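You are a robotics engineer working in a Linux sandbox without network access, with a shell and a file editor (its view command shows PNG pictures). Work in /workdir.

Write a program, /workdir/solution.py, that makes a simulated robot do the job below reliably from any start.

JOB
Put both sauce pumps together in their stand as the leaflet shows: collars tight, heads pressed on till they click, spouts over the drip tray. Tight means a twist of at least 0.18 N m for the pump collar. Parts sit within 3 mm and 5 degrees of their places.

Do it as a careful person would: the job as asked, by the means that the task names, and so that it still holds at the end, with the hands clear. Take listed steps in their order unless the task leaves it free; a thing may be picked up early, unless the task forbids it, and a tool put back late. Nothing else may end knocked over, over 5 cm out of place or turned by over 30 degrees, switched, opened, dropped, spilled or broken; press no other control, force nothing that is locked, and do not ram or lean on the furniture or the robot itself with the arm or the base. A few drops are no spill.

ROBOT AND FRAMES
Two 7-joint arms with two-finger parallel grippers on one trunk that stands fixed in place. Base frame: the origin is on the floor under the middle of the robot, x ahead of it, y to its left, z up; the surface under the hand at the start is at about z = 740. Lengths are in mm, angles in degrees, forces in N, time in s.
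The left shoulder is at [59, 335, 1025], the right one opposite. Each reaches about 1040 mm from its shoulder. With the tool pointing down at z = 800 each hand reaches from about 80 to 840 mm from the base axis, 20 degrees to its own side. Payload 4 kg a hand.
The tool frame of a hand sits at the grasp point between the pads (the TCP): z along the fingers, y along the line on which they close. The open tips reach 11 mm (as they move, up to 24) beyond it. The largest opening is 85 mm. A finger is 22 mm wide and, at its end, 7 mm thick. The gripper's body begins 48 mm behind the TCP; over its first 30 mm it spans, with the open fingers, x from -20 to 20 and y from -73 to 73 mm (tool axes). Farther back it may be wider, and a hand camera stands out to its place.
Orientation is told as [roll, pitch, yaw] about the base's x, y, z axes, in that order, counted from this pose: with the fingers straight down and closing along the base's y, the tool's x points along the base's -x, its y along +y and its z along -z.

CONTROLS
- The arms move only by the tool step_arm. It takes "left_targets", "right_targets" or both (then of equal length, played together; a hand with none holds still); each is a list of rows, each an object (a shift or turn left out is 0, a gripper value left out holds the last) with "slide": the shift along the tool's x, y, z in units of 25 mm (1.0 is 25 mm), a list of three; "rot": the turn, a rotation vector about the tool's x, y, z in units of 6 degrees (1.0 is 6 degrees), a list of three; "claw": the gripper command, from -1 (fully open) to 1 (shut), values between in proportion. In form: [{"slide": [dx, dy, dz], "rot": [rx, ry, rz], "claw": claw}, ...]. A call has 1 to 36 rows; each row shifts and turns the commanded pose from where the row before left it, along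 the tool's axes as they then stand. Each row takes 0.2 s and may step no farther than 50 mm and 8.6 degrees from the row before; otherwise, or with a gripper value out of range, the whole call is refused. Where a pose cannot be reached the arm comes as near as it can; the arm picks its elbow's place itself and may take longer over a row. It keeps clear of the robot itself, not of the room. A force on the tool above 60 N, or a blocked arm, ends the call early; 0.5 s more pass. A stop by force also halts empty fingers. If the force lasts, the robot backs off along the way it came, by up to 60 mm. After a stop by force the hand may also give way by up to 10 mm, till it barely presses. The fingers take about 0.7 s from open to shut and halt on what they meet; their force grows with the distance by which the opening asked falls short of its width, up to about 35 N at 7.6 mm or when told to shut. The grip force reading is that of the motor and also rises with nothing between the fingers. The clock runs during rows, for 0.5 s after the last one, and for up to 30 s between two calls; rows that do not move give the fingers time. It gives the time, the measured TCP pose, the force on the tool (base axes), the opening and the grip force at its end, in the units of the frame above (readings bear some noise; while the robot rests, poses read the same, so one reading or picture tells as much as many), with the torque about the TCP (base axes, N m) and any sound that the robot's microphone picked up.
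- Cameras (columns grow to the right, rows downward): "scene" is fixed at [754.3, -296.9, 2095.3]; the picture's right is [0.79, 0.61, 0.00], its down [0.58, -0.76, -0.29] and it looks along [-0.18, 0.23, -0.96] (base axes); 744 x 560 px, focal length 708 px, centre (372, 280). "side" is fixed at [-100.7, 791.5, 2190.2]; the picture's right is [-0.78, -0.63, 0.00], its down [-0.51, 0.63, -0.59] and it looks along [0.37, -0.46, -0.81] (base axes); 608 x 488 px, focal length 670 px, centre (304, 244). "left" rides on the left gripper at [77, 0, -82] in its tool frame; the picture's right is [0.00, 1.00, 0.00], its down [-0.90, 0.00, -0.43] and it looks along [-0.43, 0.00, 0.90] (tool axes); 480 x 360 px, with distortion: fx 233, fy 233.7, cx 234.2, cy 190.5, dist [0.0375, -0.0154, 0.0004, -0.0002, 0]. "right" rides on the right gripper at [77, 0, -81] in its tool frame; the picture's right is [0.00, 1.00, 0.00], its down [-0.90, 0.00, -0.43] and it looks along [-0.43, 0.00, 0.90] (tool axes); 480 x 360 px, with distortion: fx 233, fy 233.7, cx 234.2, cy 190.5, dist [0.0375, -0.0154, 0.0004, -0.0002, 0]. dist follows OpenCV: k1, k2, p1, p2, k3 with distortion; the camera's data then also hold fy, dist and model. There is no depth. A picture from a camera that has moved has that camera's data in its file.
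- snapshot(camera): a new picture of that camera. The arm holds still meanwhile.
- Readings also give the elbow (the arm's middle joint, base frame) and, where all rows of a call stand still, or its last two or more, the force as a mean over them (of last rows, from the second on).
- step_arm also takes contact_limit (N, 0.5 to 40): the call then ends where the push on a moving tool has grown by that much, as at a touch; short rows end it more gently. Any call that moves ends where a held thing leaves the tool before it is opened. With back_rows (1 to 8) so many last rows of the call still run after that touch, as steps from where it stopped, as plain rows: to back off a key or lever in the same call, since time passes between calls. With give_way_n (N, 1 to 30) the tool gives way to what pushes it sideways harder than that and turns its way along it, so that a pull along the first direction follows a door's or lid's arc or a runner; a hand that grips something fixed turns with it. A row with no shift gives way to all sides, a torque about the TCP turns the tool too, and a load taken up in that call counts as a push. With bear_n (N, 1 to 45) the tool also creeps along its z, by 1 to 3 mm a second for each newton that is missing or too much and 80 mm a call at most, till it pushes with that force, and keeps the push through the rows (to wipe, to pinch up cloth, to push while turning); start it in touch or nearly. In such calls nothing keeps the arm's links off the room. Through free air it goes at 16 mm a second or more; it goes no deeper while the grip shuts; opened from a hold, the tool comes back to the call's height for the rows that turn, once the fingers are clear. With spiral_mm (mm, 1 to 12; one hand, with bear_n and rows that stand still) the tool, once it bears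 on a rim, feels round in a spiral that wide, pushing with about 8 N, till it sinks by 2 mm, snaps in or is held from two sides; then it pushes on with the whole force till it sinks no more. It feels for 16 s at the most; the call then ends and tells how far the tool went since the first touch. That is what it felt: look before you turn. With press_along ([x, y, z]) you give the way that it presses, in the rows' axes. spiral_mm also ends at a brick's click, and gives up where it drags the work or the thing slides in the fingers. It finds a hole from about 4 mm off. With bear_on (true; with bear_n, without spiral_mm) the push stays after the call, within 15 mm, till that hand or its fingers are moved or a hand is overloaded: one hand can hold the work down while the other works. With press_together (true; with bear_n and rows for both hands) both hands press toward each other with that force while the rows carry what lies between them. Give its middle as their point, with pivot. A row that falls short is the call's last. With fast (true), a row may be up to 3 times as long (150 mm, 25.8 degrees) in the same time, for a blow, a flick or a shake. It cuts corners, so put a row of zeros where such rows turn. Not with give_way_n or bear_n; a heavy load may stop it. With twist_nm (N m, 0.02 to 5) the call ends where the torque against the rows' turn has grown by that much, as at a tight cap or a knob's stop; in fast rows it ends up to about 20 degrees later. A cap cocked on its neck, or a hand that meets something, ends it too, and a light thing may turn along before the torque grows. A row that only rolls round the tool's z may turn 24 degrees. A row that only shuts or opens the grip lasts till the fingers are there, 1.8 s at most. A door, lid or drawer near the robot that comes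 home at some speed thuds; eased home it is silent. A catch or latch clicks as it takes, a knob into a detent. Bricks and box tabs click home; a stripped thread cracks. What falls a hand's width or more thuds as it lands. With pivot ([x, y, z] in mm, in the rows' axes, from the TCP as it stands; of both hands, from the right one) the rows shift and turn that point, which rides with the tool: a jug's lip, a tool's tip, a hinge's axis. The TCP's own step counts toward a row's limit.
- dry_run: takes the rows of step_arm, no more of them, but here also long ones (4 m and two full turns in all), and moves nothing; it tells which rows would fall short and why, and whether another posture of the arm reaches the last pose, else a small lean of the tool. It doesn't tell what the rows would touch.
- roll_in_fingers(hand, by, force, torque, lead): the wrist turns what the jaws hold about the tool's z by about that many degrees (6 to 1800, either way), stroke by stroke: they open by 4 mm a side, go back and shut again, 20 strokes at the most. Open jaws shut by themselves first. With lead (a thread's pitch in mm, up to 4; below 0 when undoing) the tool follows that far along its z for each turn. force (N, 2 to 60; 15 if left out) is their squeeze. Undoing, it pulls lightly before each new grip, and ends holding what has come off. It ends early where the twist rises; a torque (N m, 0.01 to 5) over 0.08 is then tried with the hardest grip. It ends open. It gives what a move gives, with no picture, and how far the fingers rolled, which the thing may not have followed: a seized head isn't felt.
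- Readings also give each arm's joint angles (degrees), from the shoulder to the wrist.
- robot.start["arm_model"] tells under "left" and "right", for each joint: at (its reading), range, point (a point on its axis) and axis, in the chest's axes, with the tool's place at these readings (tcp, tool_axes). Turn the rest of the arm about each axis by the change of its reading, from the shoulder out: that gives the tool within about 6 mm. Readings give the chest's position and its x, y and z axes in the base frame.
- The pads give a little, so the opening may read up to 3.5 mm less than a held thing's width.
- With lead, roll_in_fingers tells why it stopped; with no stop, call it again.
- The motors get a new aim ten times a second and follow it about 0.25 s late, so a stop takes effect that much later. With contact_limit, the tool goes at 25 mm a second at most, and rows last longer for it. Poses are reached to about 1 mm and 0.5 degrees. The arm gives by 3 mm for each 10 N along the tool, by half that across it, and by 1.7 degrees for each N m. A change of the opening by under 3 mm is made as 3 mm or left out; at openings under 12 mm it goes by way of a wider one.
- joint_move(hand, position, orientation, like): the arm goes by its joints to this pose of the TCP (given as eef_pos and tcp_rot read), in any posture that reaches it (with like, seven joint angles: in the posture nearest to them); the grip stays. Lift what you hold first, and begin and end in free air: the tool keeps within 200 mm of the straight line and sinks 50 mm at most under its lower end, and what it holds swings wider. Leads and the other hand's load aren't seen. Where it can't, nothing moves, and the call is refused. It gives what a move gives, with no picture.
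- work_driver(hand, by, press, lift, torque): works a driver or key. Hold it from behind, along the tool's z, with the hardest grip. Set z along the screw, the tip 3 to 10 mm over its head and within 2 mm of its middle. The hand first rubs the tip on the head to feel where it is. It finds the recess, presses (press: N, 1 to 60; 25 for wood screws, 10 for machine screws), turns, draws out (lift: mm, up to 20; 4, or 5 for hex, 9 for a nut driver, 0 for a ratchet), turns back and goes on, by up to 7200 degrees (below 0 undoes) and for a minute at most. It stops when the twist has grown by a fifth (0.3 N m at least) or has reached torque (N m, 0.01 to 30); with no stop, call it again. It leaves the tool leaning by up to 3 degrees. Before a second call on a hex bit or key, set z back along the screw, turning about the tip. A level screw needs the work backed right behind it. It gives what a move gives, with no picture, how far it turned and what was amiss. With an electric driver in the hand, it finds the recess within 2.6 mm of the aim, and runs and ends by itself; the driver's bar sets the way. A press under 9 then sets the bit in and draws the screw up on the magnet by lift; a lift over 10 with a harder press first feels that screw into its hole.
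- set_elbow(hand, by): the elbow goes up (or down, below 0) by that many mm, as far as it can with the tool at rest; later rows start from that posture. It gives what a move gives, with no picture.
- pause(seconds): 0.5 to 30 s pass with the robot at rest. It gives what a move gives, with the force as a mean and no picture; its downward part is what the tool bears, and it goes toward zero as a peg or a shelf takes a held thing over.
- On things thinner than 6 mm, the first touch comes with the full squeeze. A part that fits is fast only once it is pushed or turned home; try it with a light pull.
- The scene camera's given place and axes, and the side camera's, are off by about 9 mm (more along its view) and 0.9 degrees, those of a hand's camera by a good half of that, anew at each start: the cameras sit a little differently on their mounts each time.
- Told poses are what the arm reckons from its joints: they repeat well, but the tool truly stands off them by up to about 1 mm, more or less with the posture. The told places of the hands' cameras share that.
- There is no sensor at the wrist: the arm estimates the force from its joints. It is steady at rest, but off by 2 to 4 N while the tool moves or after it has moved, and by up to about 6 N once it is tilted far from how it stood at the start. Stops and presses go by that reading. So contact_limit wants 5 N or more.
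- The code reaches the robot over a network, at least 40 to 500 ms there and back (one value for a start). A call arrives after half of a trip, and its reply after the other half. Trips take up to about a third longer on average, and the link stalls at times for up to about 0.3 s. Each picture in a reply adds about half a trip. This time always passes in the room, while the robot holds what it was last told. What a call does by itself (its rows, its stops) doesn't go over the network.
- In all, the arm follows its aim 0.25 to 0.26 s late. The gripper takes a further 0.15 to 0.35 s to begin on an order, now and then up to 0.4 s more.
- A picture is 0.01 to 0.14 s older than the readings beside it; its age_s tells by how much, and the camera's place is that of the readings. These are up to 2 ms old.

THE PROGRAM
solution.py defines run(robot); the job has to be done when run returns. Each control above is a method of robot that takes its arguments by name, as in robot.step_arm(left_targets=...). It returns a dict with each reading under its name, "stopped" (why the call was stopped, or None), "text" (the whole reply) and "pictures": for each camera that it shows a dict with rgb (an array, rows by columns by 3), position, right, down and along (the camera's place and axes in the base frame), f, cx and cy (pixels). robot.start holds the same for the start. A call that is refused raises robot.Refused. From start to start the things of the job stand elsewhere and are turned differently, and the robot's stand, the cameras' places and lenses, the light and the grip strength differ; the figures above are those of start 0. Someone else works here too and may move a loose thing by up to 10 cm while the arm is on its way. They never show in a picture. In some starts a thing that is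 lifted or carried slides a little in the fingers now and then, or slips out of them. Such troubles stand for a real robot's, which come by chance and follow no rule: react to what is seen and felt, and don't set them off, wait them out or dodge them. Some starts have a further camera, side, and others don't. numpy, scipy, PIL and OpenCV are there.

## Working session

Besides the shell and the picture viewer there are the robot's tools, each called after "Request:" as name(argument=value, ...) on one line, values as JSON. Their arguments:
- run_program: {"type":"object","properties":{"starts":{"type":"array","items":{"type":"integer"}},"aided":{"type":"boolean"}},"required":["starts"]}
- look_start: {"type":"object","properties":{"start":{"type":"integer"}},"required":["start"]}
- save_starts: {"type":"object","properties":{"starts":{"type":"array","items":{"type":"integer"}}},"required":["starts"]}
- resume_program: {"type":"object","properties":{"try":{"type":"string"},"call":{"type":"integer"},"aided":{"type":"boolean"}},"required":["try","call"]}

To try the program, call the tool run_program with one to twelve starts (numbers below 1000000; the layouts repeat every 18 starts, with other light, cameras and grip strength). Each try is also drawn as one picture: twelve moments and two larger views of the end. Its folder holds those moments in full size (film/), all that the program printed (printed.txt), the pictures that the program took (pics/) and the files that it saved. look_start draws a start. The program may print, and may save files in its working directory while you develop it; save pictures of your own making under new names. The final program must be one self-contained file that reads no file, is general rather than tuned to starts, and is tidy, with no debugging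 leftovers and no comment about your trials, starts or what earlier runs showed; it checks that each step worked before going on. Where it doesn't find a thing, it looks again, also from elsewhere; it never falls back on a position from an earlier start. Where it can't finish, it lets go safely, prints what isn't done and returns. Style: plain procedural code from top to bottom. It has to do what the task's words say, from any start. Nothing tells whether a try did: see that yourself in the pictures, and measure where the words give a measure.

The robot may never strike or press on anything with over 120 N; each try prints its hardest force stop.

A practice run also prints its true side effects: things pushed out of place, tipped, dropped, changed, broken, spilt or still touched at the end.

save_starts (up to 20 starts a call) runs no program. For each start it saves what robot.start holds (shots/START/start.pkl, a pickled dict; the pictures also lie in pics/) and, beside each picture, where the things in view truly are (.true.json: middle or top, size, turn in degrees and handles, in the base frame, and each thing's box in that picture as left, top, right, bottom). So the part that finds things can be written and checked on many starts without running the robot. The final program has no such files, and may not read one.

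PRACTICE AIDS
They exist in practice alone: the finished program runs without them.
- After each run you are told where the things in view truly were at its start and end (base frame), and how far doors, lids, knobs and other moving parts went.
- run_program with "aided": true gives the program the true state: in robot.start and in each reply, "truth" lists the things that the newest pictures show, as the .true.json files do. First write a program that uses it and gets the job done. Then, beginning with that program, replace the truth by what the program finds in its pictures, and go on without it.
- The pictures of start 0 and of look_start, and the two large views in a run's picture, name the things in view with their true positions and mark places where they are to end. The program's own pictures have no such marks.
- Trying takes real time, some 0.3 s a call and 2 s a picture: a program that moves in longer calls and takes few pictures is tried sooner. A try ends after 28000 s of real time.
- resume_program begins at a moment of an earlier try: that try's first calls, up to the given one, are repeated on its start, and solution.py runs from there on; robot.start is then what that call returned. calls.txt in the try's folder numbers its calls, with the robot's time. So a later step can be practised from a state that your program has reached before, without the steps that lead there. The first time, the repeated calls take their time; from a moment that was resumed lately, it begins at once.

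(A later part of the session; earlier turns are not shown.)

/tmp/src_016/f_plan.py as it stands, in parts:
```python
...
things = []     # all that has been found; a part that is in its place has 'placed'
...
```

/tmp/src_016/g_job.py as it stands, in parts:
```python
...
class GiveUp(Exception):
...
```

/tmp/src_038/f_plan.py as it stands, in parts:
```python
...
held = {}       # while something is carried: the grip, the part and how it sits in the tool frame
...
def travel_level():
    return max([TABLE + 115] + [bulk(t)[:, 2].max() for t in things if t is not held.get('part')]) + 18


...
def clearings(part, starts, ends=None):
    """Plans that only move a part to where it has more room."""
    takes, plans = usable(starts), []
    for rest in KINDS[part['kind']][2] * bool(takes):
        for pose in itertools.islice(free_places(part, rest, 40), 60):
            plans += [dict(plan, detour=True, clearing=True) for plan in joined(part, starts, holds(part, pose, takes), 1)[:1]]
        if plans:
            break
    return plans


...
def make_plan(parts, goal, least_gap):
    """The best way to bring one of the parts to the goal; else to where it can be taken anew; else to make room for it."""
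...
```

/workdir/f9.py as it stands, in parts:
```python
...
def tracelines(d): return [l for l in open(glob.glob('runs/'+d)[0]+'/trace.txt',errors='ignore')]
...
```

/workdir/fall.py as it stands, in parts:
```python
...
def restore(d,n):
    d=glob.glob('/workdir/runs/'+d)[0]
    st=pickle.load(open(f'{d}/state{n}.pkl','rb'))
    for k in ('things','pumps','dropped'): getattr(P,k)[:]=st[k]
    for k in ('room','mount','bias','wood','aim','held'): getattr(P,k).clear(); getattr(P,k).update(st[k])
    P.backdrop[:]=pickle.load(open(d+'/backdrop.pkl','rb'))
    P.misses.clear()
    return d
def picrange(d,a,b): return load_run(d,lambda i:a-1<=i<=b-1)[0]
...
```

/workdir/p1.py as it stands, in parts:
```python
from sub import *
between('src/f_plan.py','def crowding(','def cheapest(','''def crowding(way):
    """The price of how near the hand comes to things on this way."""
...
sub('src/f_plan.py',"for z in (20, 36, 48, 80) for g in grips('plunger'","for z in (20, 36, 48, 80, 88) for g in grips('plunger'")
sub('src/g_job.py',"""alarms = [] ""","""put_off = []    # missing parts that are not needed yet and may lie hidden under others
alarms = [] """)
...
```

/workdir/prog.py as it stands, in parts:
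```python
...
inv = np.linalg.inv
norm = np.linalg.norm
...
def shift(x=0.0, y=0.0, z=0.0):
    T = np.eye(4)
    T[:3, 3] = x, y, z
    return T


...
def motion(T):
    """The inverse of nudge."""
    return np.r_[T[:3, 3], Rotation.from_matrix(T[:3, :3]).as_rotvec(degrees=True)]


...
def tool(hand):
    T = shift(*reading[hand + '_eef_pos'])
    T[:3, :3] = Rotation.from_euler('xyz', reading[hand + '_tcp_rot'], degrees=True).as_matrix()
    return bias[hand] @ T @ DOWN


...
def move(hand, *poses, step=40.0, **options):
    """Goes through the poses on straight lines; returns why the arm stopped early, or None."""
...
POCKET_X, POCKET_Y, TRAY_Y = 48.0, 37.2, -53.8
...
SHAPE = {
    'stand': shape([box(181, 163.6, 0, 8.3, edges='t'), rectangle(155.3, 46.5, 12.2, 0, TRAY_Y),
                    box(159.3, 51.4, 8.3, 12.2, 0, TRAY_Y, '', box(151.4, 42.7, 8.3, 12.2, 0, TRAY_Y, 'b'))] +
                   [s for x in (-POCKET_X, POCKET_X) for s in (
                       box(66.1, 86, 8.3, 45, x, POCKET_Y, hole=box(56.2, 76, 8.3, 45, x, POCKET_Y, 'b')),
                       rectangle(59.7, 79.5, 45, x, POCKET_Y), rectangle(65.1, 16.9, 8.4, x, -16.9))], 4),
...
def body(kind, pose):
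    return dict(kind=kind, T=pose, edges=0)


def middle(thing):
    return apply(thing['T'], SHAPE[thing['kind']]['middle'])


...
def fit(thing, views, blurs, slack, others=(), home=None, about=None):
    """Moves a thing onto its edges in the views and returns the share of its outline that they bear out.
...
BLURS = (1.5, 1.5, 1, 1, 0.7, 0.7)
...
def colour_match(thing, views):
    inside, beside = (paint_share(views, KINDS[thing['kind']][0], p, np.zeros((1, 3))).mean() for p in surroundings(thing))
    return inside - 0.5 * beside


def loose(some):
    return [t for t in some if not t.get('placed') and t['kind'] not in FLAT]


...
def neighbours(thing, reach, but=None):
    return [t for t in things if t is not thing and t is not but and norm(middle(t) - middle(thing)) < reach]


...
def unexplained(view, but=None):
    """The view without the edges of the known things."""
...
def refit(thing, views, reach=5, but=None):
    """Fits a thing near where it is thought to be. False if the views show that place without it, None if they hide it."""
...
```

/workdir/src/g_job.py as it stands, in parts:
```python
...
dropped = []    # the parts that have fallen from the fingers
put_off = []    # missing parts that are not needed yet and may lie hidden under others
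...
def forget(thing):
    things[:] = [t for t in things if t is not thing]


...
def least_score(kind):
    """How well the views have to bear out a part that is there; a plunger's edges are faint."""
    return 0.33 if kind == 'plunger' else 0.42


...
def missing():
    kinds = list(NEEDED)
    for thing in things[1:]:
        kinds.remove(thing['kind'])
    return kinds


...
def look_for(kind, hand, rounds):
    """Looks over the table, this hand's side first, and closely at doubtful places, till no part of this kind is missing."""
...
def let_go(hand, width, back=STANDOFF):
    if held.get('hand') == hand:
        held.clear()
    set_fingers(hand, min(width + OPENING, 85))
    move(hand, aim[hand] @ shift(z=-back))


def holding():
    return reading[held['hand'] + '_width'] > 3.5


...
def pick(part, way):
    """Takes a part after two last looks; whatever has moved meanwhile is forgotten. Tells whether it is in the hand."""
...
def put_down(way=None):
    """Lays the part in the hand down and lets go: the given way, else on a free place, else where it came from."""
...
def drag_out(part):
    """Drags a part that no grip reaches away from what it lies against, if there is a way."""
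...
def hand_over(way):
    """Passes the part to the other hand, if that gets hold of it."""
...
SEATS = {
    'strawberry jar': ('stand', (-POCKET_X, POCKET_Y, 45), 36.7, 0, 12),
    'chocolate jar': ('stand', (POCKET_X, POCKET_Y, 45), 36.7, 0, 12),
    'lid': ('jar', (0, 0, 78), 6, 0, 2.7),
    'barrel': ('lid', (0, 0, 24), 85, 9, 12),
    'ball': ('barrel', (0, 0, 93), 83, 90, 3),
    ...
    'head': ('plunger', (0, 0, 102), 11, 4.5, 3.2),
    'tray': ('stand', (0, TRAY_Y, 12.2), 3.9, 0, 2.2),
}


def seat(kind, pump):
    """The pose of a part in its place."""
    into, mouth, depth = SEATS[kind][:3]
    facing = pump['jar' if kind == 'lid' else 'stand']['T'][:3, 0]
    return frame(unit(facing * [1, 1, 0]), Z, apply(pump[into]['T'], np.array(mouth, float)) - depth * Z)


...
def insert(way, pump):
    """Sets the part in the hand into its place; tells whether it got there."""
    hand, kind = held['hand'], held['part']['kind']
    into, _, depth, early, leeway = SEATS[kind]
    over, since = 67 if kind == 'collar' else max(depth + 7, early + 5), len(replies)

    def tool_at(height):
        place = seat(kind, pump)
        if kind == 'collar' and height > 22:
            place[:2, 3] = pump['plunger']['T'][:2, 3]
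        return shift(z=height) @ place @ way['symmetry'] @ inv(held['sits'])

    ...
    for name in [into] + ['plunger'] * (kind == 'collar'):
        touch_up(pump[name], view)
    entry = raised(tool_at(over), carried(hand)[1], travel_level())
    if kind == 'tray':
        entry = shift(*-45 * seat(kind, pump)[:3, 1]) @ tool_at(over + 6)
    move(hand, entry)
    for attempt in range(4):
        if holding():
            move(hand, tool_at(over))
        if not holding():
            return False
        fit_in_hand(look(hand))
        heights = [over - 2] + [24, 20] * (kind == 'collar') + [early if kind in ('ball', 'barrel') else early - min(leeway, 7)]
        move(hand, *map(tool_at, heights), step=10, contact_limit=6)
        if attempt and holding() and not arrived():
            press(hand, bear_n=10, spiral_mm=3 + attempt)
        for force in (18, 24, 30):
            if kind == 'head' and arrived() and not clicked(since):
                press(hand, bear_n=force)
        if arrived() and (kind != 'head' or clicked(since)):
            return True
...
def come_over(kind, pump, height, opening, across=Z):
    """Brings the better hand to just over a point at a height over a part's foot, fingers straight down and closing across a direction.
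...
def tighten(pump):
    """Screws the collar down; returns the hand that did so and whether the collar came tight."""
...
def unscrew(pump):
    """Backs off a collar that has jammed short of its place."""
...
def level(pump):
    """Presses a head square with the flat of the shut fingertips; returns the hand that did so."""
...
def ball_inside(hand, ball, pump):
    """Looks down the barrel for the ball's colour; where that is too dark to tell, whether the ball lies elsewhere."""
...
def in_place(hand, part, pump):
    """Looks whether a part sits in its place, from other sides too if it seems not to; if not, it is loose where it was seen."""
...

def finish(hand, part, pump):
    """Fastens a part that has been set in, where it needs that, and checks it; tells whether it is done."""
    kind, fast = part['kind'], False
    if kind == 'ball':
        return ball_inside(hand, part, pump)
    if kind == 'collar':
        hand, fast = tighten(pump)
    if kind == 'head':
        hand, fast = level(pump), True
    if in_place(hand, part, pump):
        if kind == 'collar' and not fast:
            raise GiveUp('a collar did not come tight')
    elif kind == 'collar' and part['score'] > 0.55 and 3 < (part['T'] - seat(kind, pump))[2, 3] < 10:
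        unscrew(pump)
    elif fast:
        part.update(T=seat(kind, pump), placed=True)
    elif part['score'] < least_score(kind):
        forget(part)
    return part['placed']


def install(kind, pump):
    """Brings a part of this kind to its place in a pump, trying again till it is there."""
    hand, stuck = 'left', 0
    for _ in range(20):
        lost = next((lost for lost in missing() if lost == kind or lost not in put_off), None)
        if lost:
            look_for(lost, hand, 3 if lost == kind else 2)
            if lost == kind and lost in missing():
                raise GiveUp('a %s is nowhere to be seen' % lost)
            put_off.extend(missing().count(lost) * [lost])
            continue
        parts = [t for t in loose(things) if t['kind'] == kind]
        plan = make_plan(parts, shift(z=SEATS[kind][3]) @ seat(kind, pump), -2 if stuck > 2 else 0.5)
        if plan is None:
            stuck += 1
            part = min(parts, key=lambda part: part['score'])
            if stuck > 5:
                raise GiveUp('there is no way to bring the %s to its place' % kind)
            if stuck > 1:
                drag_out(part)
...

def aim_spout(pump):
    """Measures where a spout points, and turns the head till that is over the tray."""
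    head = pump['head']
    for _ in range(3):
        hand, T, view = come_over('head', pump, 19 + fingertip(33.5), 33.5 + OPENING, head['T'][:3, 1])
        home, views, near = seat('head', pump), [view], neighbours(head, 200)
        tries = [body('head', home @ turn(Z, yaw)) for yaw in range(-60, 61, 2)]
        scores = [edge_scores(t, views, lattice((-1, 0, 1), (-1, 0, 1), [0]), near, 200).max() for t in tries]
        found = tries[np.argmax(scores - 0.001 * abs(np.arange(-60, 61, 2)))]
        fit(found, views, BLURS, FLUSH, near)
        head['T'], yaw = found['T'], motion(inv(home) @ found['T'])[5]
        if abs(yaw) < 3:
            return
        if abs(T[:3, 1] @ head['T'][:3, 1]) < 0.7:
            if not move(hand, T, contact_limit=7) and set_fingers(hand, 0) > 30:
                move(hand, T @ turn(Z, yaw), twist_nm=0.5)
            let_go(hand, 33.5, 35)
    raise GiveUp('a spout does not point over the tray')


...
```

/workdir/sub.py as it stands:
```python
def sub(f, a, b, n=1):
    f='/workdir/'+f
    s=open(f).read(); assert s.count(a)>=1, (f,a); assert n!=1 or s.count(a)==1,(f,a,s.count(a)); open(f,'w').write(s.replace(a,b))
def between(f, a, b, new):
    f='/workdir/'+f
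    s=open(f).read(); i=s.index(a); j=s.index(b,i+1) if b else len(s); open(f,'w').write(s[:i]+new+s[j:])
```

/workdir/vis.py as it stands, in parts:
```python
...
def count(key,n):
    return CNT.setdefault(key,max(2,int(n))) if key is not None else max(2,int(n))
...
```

```bash
cd /workdir && cat f48.py && cat dev.py && cat build.sh && cat sub.py && cat force.json && ls runs | tail -20
```

```text
from f9 import *
# in_place on the recorded views of every call of it
def check(full,pa,pb,kind,pump,part):
    V=picrange(full,pa,pb); it=iter(V); n=[0]
    def nxt(*a):
        n[0]+=1
        return next(it,V[-1])
    P.look=P.look_from=nxt
    ok=in_place('left',part,pump); return ok,n[0],len(V),part['score']
NEXT={'jar':'lid','lid':'barrel','barrel':'plunger','plunger':'collar','collar':'head'}
R={}
for d in sys.argv[1:]:
  for full in sorted(glob.glob('runs/'+d)):
    d=full[5:]; L=[l.split() for l in tracelines(d)]
    inst=[(int(l[0]),l[-1]) for l in L if '==' in l]
    for (n,kind),(n2,_) in zip(inst,inst[1:]):
        ps=[(l[3],int(l[1][1:])) for l in L if len(l)>4 and l[4]=='in_place' and n<int(l[0])<=n2]
        if not ps: continue
        restore(d,n); before=[set(p) for p in pumps]; restore(d,n2); pump=[p for p,b in zip(pumps,before) if set(p)!=b][0]
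        pa,pb=ps[-2][1]+1,ps[-1][1]; part=pump[kind]
        if kind in NEXT:
            q=body(NEXT[kind],seat(NEXT[kind],pump)); things.append(q); r=check(full,pa,pb,NEXT[kind],pump,q); forget(q)
            R.setdefault((NEXT[kind],'absent'),[]).append(r)
            if r[0]: print('FALSE YES',d,n,NEXT[kind],r)
        r=check(full,pa,pb,kind,pump,part); R.setdefault((kind,'present'),[]).append(r)
        if not r[0] or r[2]>1: print('NO' if not r[0] else 'multi',d,n,kind,r)
for k in sorted(R): a=np.array(R[k]); print(k,len(a),a[:,0].mean().round(2),np.percentile(a[:,3],[0,10,50,90,100]))
d='038_start280'; full=restore(d,state_before(d,360)); pump=[p for p in pumps if 'barrel' not in p][0]; part=[t for t in loose(things) if t['kind']=='barrel'][0]
print(check(full,104,106,'barrel',pump,part))


# ======== development wrapper
import pickle, time as _time, os as _os, json as _json, traceback as _tb
np.set_printoptions(suppress=True, linewidth=200, precision=1)
_run = run
LOG = []
INHAND = []
_TR = open('trace.txt', 'w')
_S = dict(depth=0, pics=0, truth=[], base=0, resumed=False)
_KIND = {'pump stand':'stand','jar lid':'lid','pump barrel':'barrel','valve ball':'ball','pump plunger':'plunger','pump collar':'collar','pump head':'head','drip tray':'tray','strawberry jar':'strawberry jar','chocolate jar':'chocolate jar'}
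_MID = {'stand':(0,0,22.5),'lid':(0,0,12),'barrel':(0,0,46.5),'ball':(0,0,0),'plunger':(0,0,51),'collar':(0,0,13.3),'head':(0,-36,13.3),'tray':(0,0,9.5),'strawberry jar':(0,0,39),'chocolate jar':(0,0,39)}
def _n(): return len(LOG) - 1 + _S['base']
def tr(*a, out=False):
    s = '%4d p%-3d %6.1f ' % (_n(), _S['pics'], reading.get('time', 0)) + '  ' * _S['depth'] + ' '.join(str(x) for x in a)
    _TR.write(s + '\n'); _TR.flush()
    if out: print(s)
def _d(t):
    if t is None or 'T' not in t: return str(t)
    k = t['kind']; c = apply(t['T'], np.array(_MID.get(k, (0, 0, 0)), float))
    yaw = np.degrees(np.arctan2(t['T'][1, 0], t['T'][0, 0]))
    s = '%s %s yaw %.0f tilt %.1f sc %.2f' % (k, c, yaw, angle(t['T'][:3, 2], Z), t.get('score', 0))
    c2 = [q for q in _S['truth'] or [] if _KIND.get(q['name']) == k]
    if c2:
        q = min(c2, key=lambda q: norm(np.array(q['centre']) - c))
        s += ' | err %s tyaw %s ttilt %s' % (c - q['centre'], q.get('yaw'), q.get('tilt'))
    return s
def _forced(rb, kw):
    h = held['hand']; rows = kw.get(h + '_targets')
    if not rows or len(rows) < 6: return rb.step_arm(**kw)
    k = int(_S['rng'].integers(1, len(rows) - 2)); _S['drop'] = False
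    r = rb.step_arm(**{h + '_targets': rows[:k] + [dict(rows[k], claw=-1.0)] + rows[k + 1:k + 3]})
    r = dict(r, **rb.step_arm(**{h + '_targets': [{'claw': 1.0}, {}]})); r['stopped'] = 'FORCED: the held thing left the tool'
    return r
_pk = pick
def pick(part, way):
    r = _pk(part, way)
    if r and _os.path.exists('/workdir/force.json') and _S.get('fresh'):
        _S['fresh'] = False
        _S['drop'] = _S['rng'].random() < _json.load(open('/workdir/force.json')).get(part['kind'].split()[-1], 0)
    return r
def _wrap(rb):
    class W:
        start = rb.start
        Refused = rb.Refused
        def __getattr__(self, name):
            def f(**kw):
                r = _forced(rb, kw) if name == 'step_arm' and _S.get('drop') and held else getattr(rb, name)(**kw)
                LOG.append((name, kw, {k: ({c: {a: b for a, b in p.items() if a != 'rgb'} for c, p in v.items()} if k == 'pictures' else v) for k, v in r.items()}))
                if name == 'snapshot':
                    _S['pics'] += 1
                    _S['truth'] = r.get('truth', [])
                txt = r.get('text', '')
                heard = [l for l in txt.split('\n') if 'heard' in l]
                if r.get('stopped') or heard or name in ('roll_in_fingers', 'set_elbow') or 'bear_n' in kw:
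                    h = kw.get('hand') or ('left' if 'left_targets' in kw else 'right')
                    tr('!', name, h, {k: v for k, v in kw.items() if 'targets' not in k and k not in ('hand', 'press_along')}, str(r.get('stopped'))[:90], heard, r.get(h + '_eef_pos'), 'F', r.get(h + '_contact_force'), 'w', r.get(h + '_width'))
                return r
            return f
    return W()
def _trace(name, before=None, after=None):
    g = globals(); f = g[name]
    def w(*a, **k):
        if before: tr('>', name, before(*a, **k))
        _S['depth'] += 1; c = _time.process_time()
        try: r = f(*a, **k)
        finally: _S['depth'] -= 1
        if after: tr('<', name, after(r, *a, **k), '' if _time.process_time() - c < 2 else 'cpu %.0f' % (_time.process_time() - c))
        return r
    g[name] = w
def _plan(p):
    if not p: return 'NONE'
    g = p['start']['grip']
    return '%s price %.1f tilt %.0f w %.0f %s at %s' % (g['hand'], p['price'], angle(g['T'][:3, 2], -Z), g['width'], 'CLEARING DETOUR ' + p['part']['kind'] if p.get('clearing') else 'DETOUR' if p.get('detour') else 'HANDOVER' if p.get('handover') else '', middle(p['part']))
_trace('refit', None, lambda r, t, *a, **k: '%s %s' % (r, _d(t)))
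_trace('search', None, lambda r, *a: _d(r))
_trace('comb', None, lambda r, k, p, *a: '%s edges %s at %s' % (_d(r), r['edges'], p))
_trace('make_plan', None, lambda r, *a: _plan(r))
_f0 = fit_in_hand
def fit_in_hand(*a, **k):
    h0 = held['sits'].copy(); r = _f0(*a, **k); c = SHAPE[held['part']['kind']]['middle']
    INHAND.append((_S['pics'], held['part']['kind'], h0, held['point'], held['sits'].copy()))
    tr('in hand', 'moved(tool)', apply(held['sits'], c) - apply(h0, c), motion(held['sits'] @ inv(h0))[3:], 'w', reading[held['hand'] + '_width'], _d(held['part']))
    return r
for _name in ('pick', 'insert', 'tighten', 'put_down', 'ball_inside', 'in_place'):
    _trace(_name, lambda *a, **k: '', lambda r, *a, **k: str(r) + ' w %s %s' % (reading['left_width'], reading['right_width']))
_trace('aim_spout', None, lambda r, p: _d(p['head']))
_fs, _ww = follow_stand, wrong_way_up
def follow_stand(*a):
    r = _fs(*a)
    if r: tr('STAND MOVED', _d(things[0]), out=True)
    return r
def wrong_way_up(part, views):
    r = _ww(part, views)
    if r: tr('WRONG WAY UP, now', _d(part), out=True)
    return r
_trace('unscrew', lambda *a: '')
_trace('drag_out', lambda p: _d(p))
_trace('dragging', None, lambda r, p: str((r.get('hand'), r['price'], [T[:3, 3] for T in r.get('close', [])], r.get('close', np.zeros((1, 4, 4)))[0][:3, 2])))
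_trace('look_for', lambda *a, **k: 'missing %s' % missing(), lambda r, *a, **k: 'missing %s' % missing())
_trace('hand_over', lambda *a: '', lambda r, *a: str(held.get('hand')))
_trace('calibrate_cameras', None, lambda r: _d(r) + ' ' + str([mount[h][:3, 3] for h in HANDS] + [bias[h][:3, 3] for h in HANDS]))
_STATE = ('things', 'room', 'mount', 'bias', 'wood', 'aim', 'held', 'pumps', 'backdrop', 'dropped')
_install = install
def install(kind, pump):
    if _S['resumed'] and kind.split()[-1] in pump: return
    pickle.dump({k: globals()[k] for k in _STATE if k != 'backdrop'}, open('state%d.pkl' % _n(), 'wb'))
    if not _os.path.exists('backdrop.pkl'): pickle.dump([{k: v[k] for k in ('hand', 'K', 'own', 'tool', 'paints', 'lines', 'rgb', 'fingers')} for v in backdrop], open('backdrop.pkl', 'wb'))
    tr('== install', kind)
    n, t = _n(), reading['time']; _S['fresh'] = True
    _install(kind, pump)
    _S['sum'] = _S.get('sum', '') + ' %s:%d' % (kind[:3], reading['time'] - t)
def run(rb):
    global prepare
    t0 = _time.time(); _S['rng'] = np.random.default_rng(int(abs(sum(rb.start['left_eef_pos']) + sum(rb.start['right_eef_pos'])) * 10) + int(np.asarray(rb.start['pictures']['scene']['rgb']).sum() % 9973) if 'scene' in rb.start.get('pictures', {}) else 1)
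    LOG.append(('start', {}, {k: v for k, v in rb.start.items() if k != 'pictures'}))
    if rb.start['time'] > 1 and _os.path.exists('/workdir/resume.json'):
        d, n, _ = min(_json.load(open('/workdir/resume.json')), key=lambda e: abs(e[2] - rb.start['time']))
        st = pickle.load(open('%s/state%d.pkl' % (d, n), 'rb'))
        st['backdrop'] = pickle.load(open(d + '/backdrop.pkl', 'rb'))
        _S['base'], _S['resumed'] = n, True
        def prepare():
            globals().update(st); aim.update({h: tool(h) for h in HANDS})
            for p, s in zip(pumps, ('strawberry', 'chocolate')): p['sauce'] = s
    try:
        _run(_wrap(rb))
    except Exception:
        tr(_tb.format_exc()); raise
    finally:
        pickle.dump(LOG, open('log.pkl', 'wb')); pickle.dump(INHAND, open('inhand.pkl', 'wb'))
        print(_S.get('sum', ''), '| real', round(_time.time() - t0), 'cpu', round(_time.process_time()), 'calls', len(LOG))
cd /workdir && cat src/*.py dev.py > solution.py && python -m py_compile solution.py && python -m pyflakes solution.py 2>/dev/null | head
def sub(f, a, b, n=1):
    f='/workdir/'+f
    s=open(f).read(); assert s.count(a)>=1, (f,a); assert n!=1 or s.count(a)==1,(f,a,s.count(a)); open(f,'w').write(s.replace(a,b))
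def between(f, a, b, new):
    f='/workdir/'+f
    s=open(f).read(); i=s.index(a); j=s.index(b,i+1) if b else len(s); open(f,'w').write(s[:i]+new+s[j:])
{"jar":0.2,"lid":0.35,"barrel":0.3,"ball":0.0,"plunger":0.15,"collar":0.1,"head":0.5,"tray":0.2}
033_start269
033_start270
033_start271
033_start272
033_start273
033_start274
033_start275
034_start274
035_start274
036_start274
037_start265
038_start276
038_start277
038_start278
038_start279
038_start280
038_start281
038_start282
038_start283
038_start284
```

```bash
cd /workdir && mv force.json force.off && cat > /tmp/e.py <<'EOF'
import sys; sys.path.insert(0,'/workdir')
from sub import *
f='src/g_job.py'
sub(f,'''    """Sets the part in the hand into its place; tells whether it got there."""''','''    """Sets the part in the hand into its place; tells whether it got there, or may have fallen in."""''')
sub(f,'''            move(hand, tool_at(over))
        if not holding():
            return False
''','''            move(hand, tool_at(over))
        if not holding():
            dropped.append(kind)
            return kind not in FASTENED
''')
sub(f,'''    'tray': ('stand', (0, TRAY_Y, 12.2), 3.9, 0, 2.2),
}
''','''    'tray': ('stand', (0, TRAY_Y, 12.2), 3.9, 0, 2.2),
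}
FASTENED = ('collar', 'head')
''')
between(f,'def finish(hand, part, pump):','def aim_spout(pump):','''def finish(hand, part, pump):
    """Fastens a part that has been set in, where it needs that, and checks it; tells whether it is done."""
    kind, fast = part['kind'], False
    if kind == 'collar':
        hand, fast = tighten(pump)
    if kind == 'head':
        hand, fast = level(pump), True
    if kind == 'ball':
        part['placed'] = ball_inside(hand, part, pump)
    elif in_place(hand, part, pump):
        if kind == 'collar' and not fast:
            raise GiveUp('a collar did not come tight')
    elif kind == 'collar' and part['score'] > 0.55 and 3 < (part['T'] - seat(kind, pump))[2, 3] < 10:
        unscrew(pump)
    elif fast:
        part.update(T=seat(kind, pump), placed=True)
    elif part['score'] < least_score(kind):
        forget(part)
    if part['placed']:
        pump[kind.split()[-1]] = part
    return part['placed']


def look_again(part, pump):
    """Finishes a part that is lost, or that seemed amiss and cannot be taken, if it sits in its place after all."""
    kind = part['kind']
    return finish(come_over(kind, pump, travel_level() + 10 - seat(kind, pump)[2, 3], 85)[0], part, pump)


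def carry_out(plan, pump):
    """Takes a part and does with it what the plan says; tells whether it is now done."""
    hand, part = plan['start']['grip']['hand'], plan['part']
    part['taken'] = plan['start']
    if not pick(part, plan['start']):
        return False
    if plan.get('handover'):
        hand_over(plan['end'])
        put_down()
    elif plan.get('detour'):
        put_down(plan['end'])
    elif holding() and insert(plan['end'], pump):
        part['T'] = tool(hand) @ held['sits']
        let_go(hand, held['width'])
        return finish(hand, part, pump)
    else:
        put_down()
    return False


def install(kind, pump):
    """Brings a part of this kind to its place in a pump, trying again till it is there."""
    hand, stuck = 'left', 0
    for _ in range(20):
        lost = next((lost for lost in missing() if lost == kind or lost not in put_off), None)
        if lost:
            look_for(lost, hand, 3 if lost == kind else 2)
            if lost == kind and lost in missing():
                things.append(body(kind, seat(kind, pump)))
                if kind not in FASTENED + ('ball',) and look_again(things[-1], pump):
                    return
                raise GiveUp('a %s is nowhere to be seen' % lost)
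            put_off.extend(missing().count(lost) * [lost])
            continue
        parts = [t for t in loose(things) if t['kind'] == kind]
        in_the_way = [t for t in parts if norm(middle(t) - middle(body(kind, seat(kind, pump)))) < 25]
        plan = make_plan(in_the_way or parts, shift(z=SEATS[kind][3]) @ seat(kind, pump), -2 if stuck > 2 else 0.5)
        if plan:
            hand = plan['start']['grip']['hand']
            if carry_out(plan, pump):
                return
            continue
        stuck += 1
        if stuck > 5:
            raise GiveUp('there is no way to bring the %s to its place' % kind)
        if not in_the_way:
            part = min(parts, key=lambda part: part['score'])
            if stuck > 1:
                drag_out(part)
            forget(part)
        elif look_again(in_the_way[0], pump):
            return
    raise GiveUp('the %s would not go into its place' % kind)


''')
sub('src/f_plan.py',"dict(plan, detour=True, clearing=True)","dict(plan, detour=True)")
EOF
python /tmp/e.py && ./build.sh; sed -i 's/ok=in_place(.left.,part,pump); return/ok=in_place("left",part,pump); return/' f48.py; timeout 500 python f48.py 033_start274 038_start279
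```

```text
NO 033_start274 247 plunger (False, 3, 1, np.float64(0.6365674263289586))
NO 038_start279 241 barrel (False, 3, 1, np.float64(0.6560131372294657))
('barrel', 'absent') 4 0.0 [0.2  0.22 0.32 0.37 0.38]
('barrel', 'present') 4 0.75 [0.66 0.67 0.8  0.9  0.9 ]
('collar', 'absent') 4 0.0 [0.16 0.18 0.25 0.31 0.32]
('collar', 'present') 4 1.0 [0.81 0.82 0.91 0.94 0.94]
('head', 'absent') 4 0.0 [0.14 0.15 0.18 0.2  0.2 ]
('head', 'present') 3 1.0 [0.84 0.84 0.84 0.87 0.87]
('jar', 'present') 4 1.0 [0.7  0.72 0.77 0.82 0.83]
('lid', 'absent') 4 0.0 [0.16 0.17 0.2  0.22 0.22]
('lid', 'present') 4 1.0 [0.77 0.79 0.85 0.88 0.9 ]
('plunger', 'absent') 4 0.0 [0.13 0.14 0.19 0.21 0.22]
('plunger', 'present') 4 0.75 [0.58 0.59 0.63 0.7  0.73]
(True, 1, 3, np.float64(0.5822117541553242))
```

```bash
cd /workdir && cat > f49.py <<'EOF'
from f9 import *
for d,n,kind in (('033_start274',247,'plunger'),('038_start279',241,'barrel')):
    full='runs/'+d; L=[l.split() for l in tracelines(d)]
    inst=[(int(l[0]),l[-1]) for l in L if '==' in l]
    n2=[a for a,_ in inst if a>n][0]
    ps=[(l[3],int(l[1][1:])) for l in L if len(l)>4 and l[4]=='in_place' and n<int(l[0])<=n2]
    restore(d,n); before=[set(p) for p in pumps]; restore(d,n2); pump=[p for p,b in zip(pumps,before) if set(p)!=b][0]
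    pa,pb=ps[-2][1]+1,ps[-1][1]; part=pump[kind]
    V=picrange(full,pa,pb); print(d,pa,pb,len(V))
    home=seat(kind,pump); part.update(T=home,placed=True,score=0)
    new=[unexplained(V[0],but=part)]
    refit(part,new,3); print('fixed',part['score'],motion(inv(home)@part['T']))
    centre = home @ shift(*SHAPE[kind]['middle'])
    for z in (0,5):
        t=body(kind,shift(z=z)@home)
        s=fit(t,new,BLURS,(3,3,3,.05,.05,4),neighbours(part,200),about=centre)+0.3*colour_match(t,new)
        print(z,s,t['edges'],motion(inv(home)@t['T']))
EOF
python f49.py
```

```text
033_start274 80 80 1
fixed 0.5198874183720986 [-0.11 -0.17  0.    0.    0.   -0.  ]
0 0.616432420494807 62 [-1.66  0.51  4.01  0.01  0.   -0.  ]
5 0.6310407400821558 58 [-2.3   0.81  5.72  0.    0.    0.  ]
038_start279 92 92 1
fixed 0.6193494963753174 [-2.02 -2.47  0.   -0.   -0.    0.  ]
0 0.6833733575229062 40 [-2.02 -1.75  0.31  0.   -0.   -0.  ]
5 0.24191156400311148 56 [-2.09 -1.71  2.23  0.   -0.    0.  ]
```

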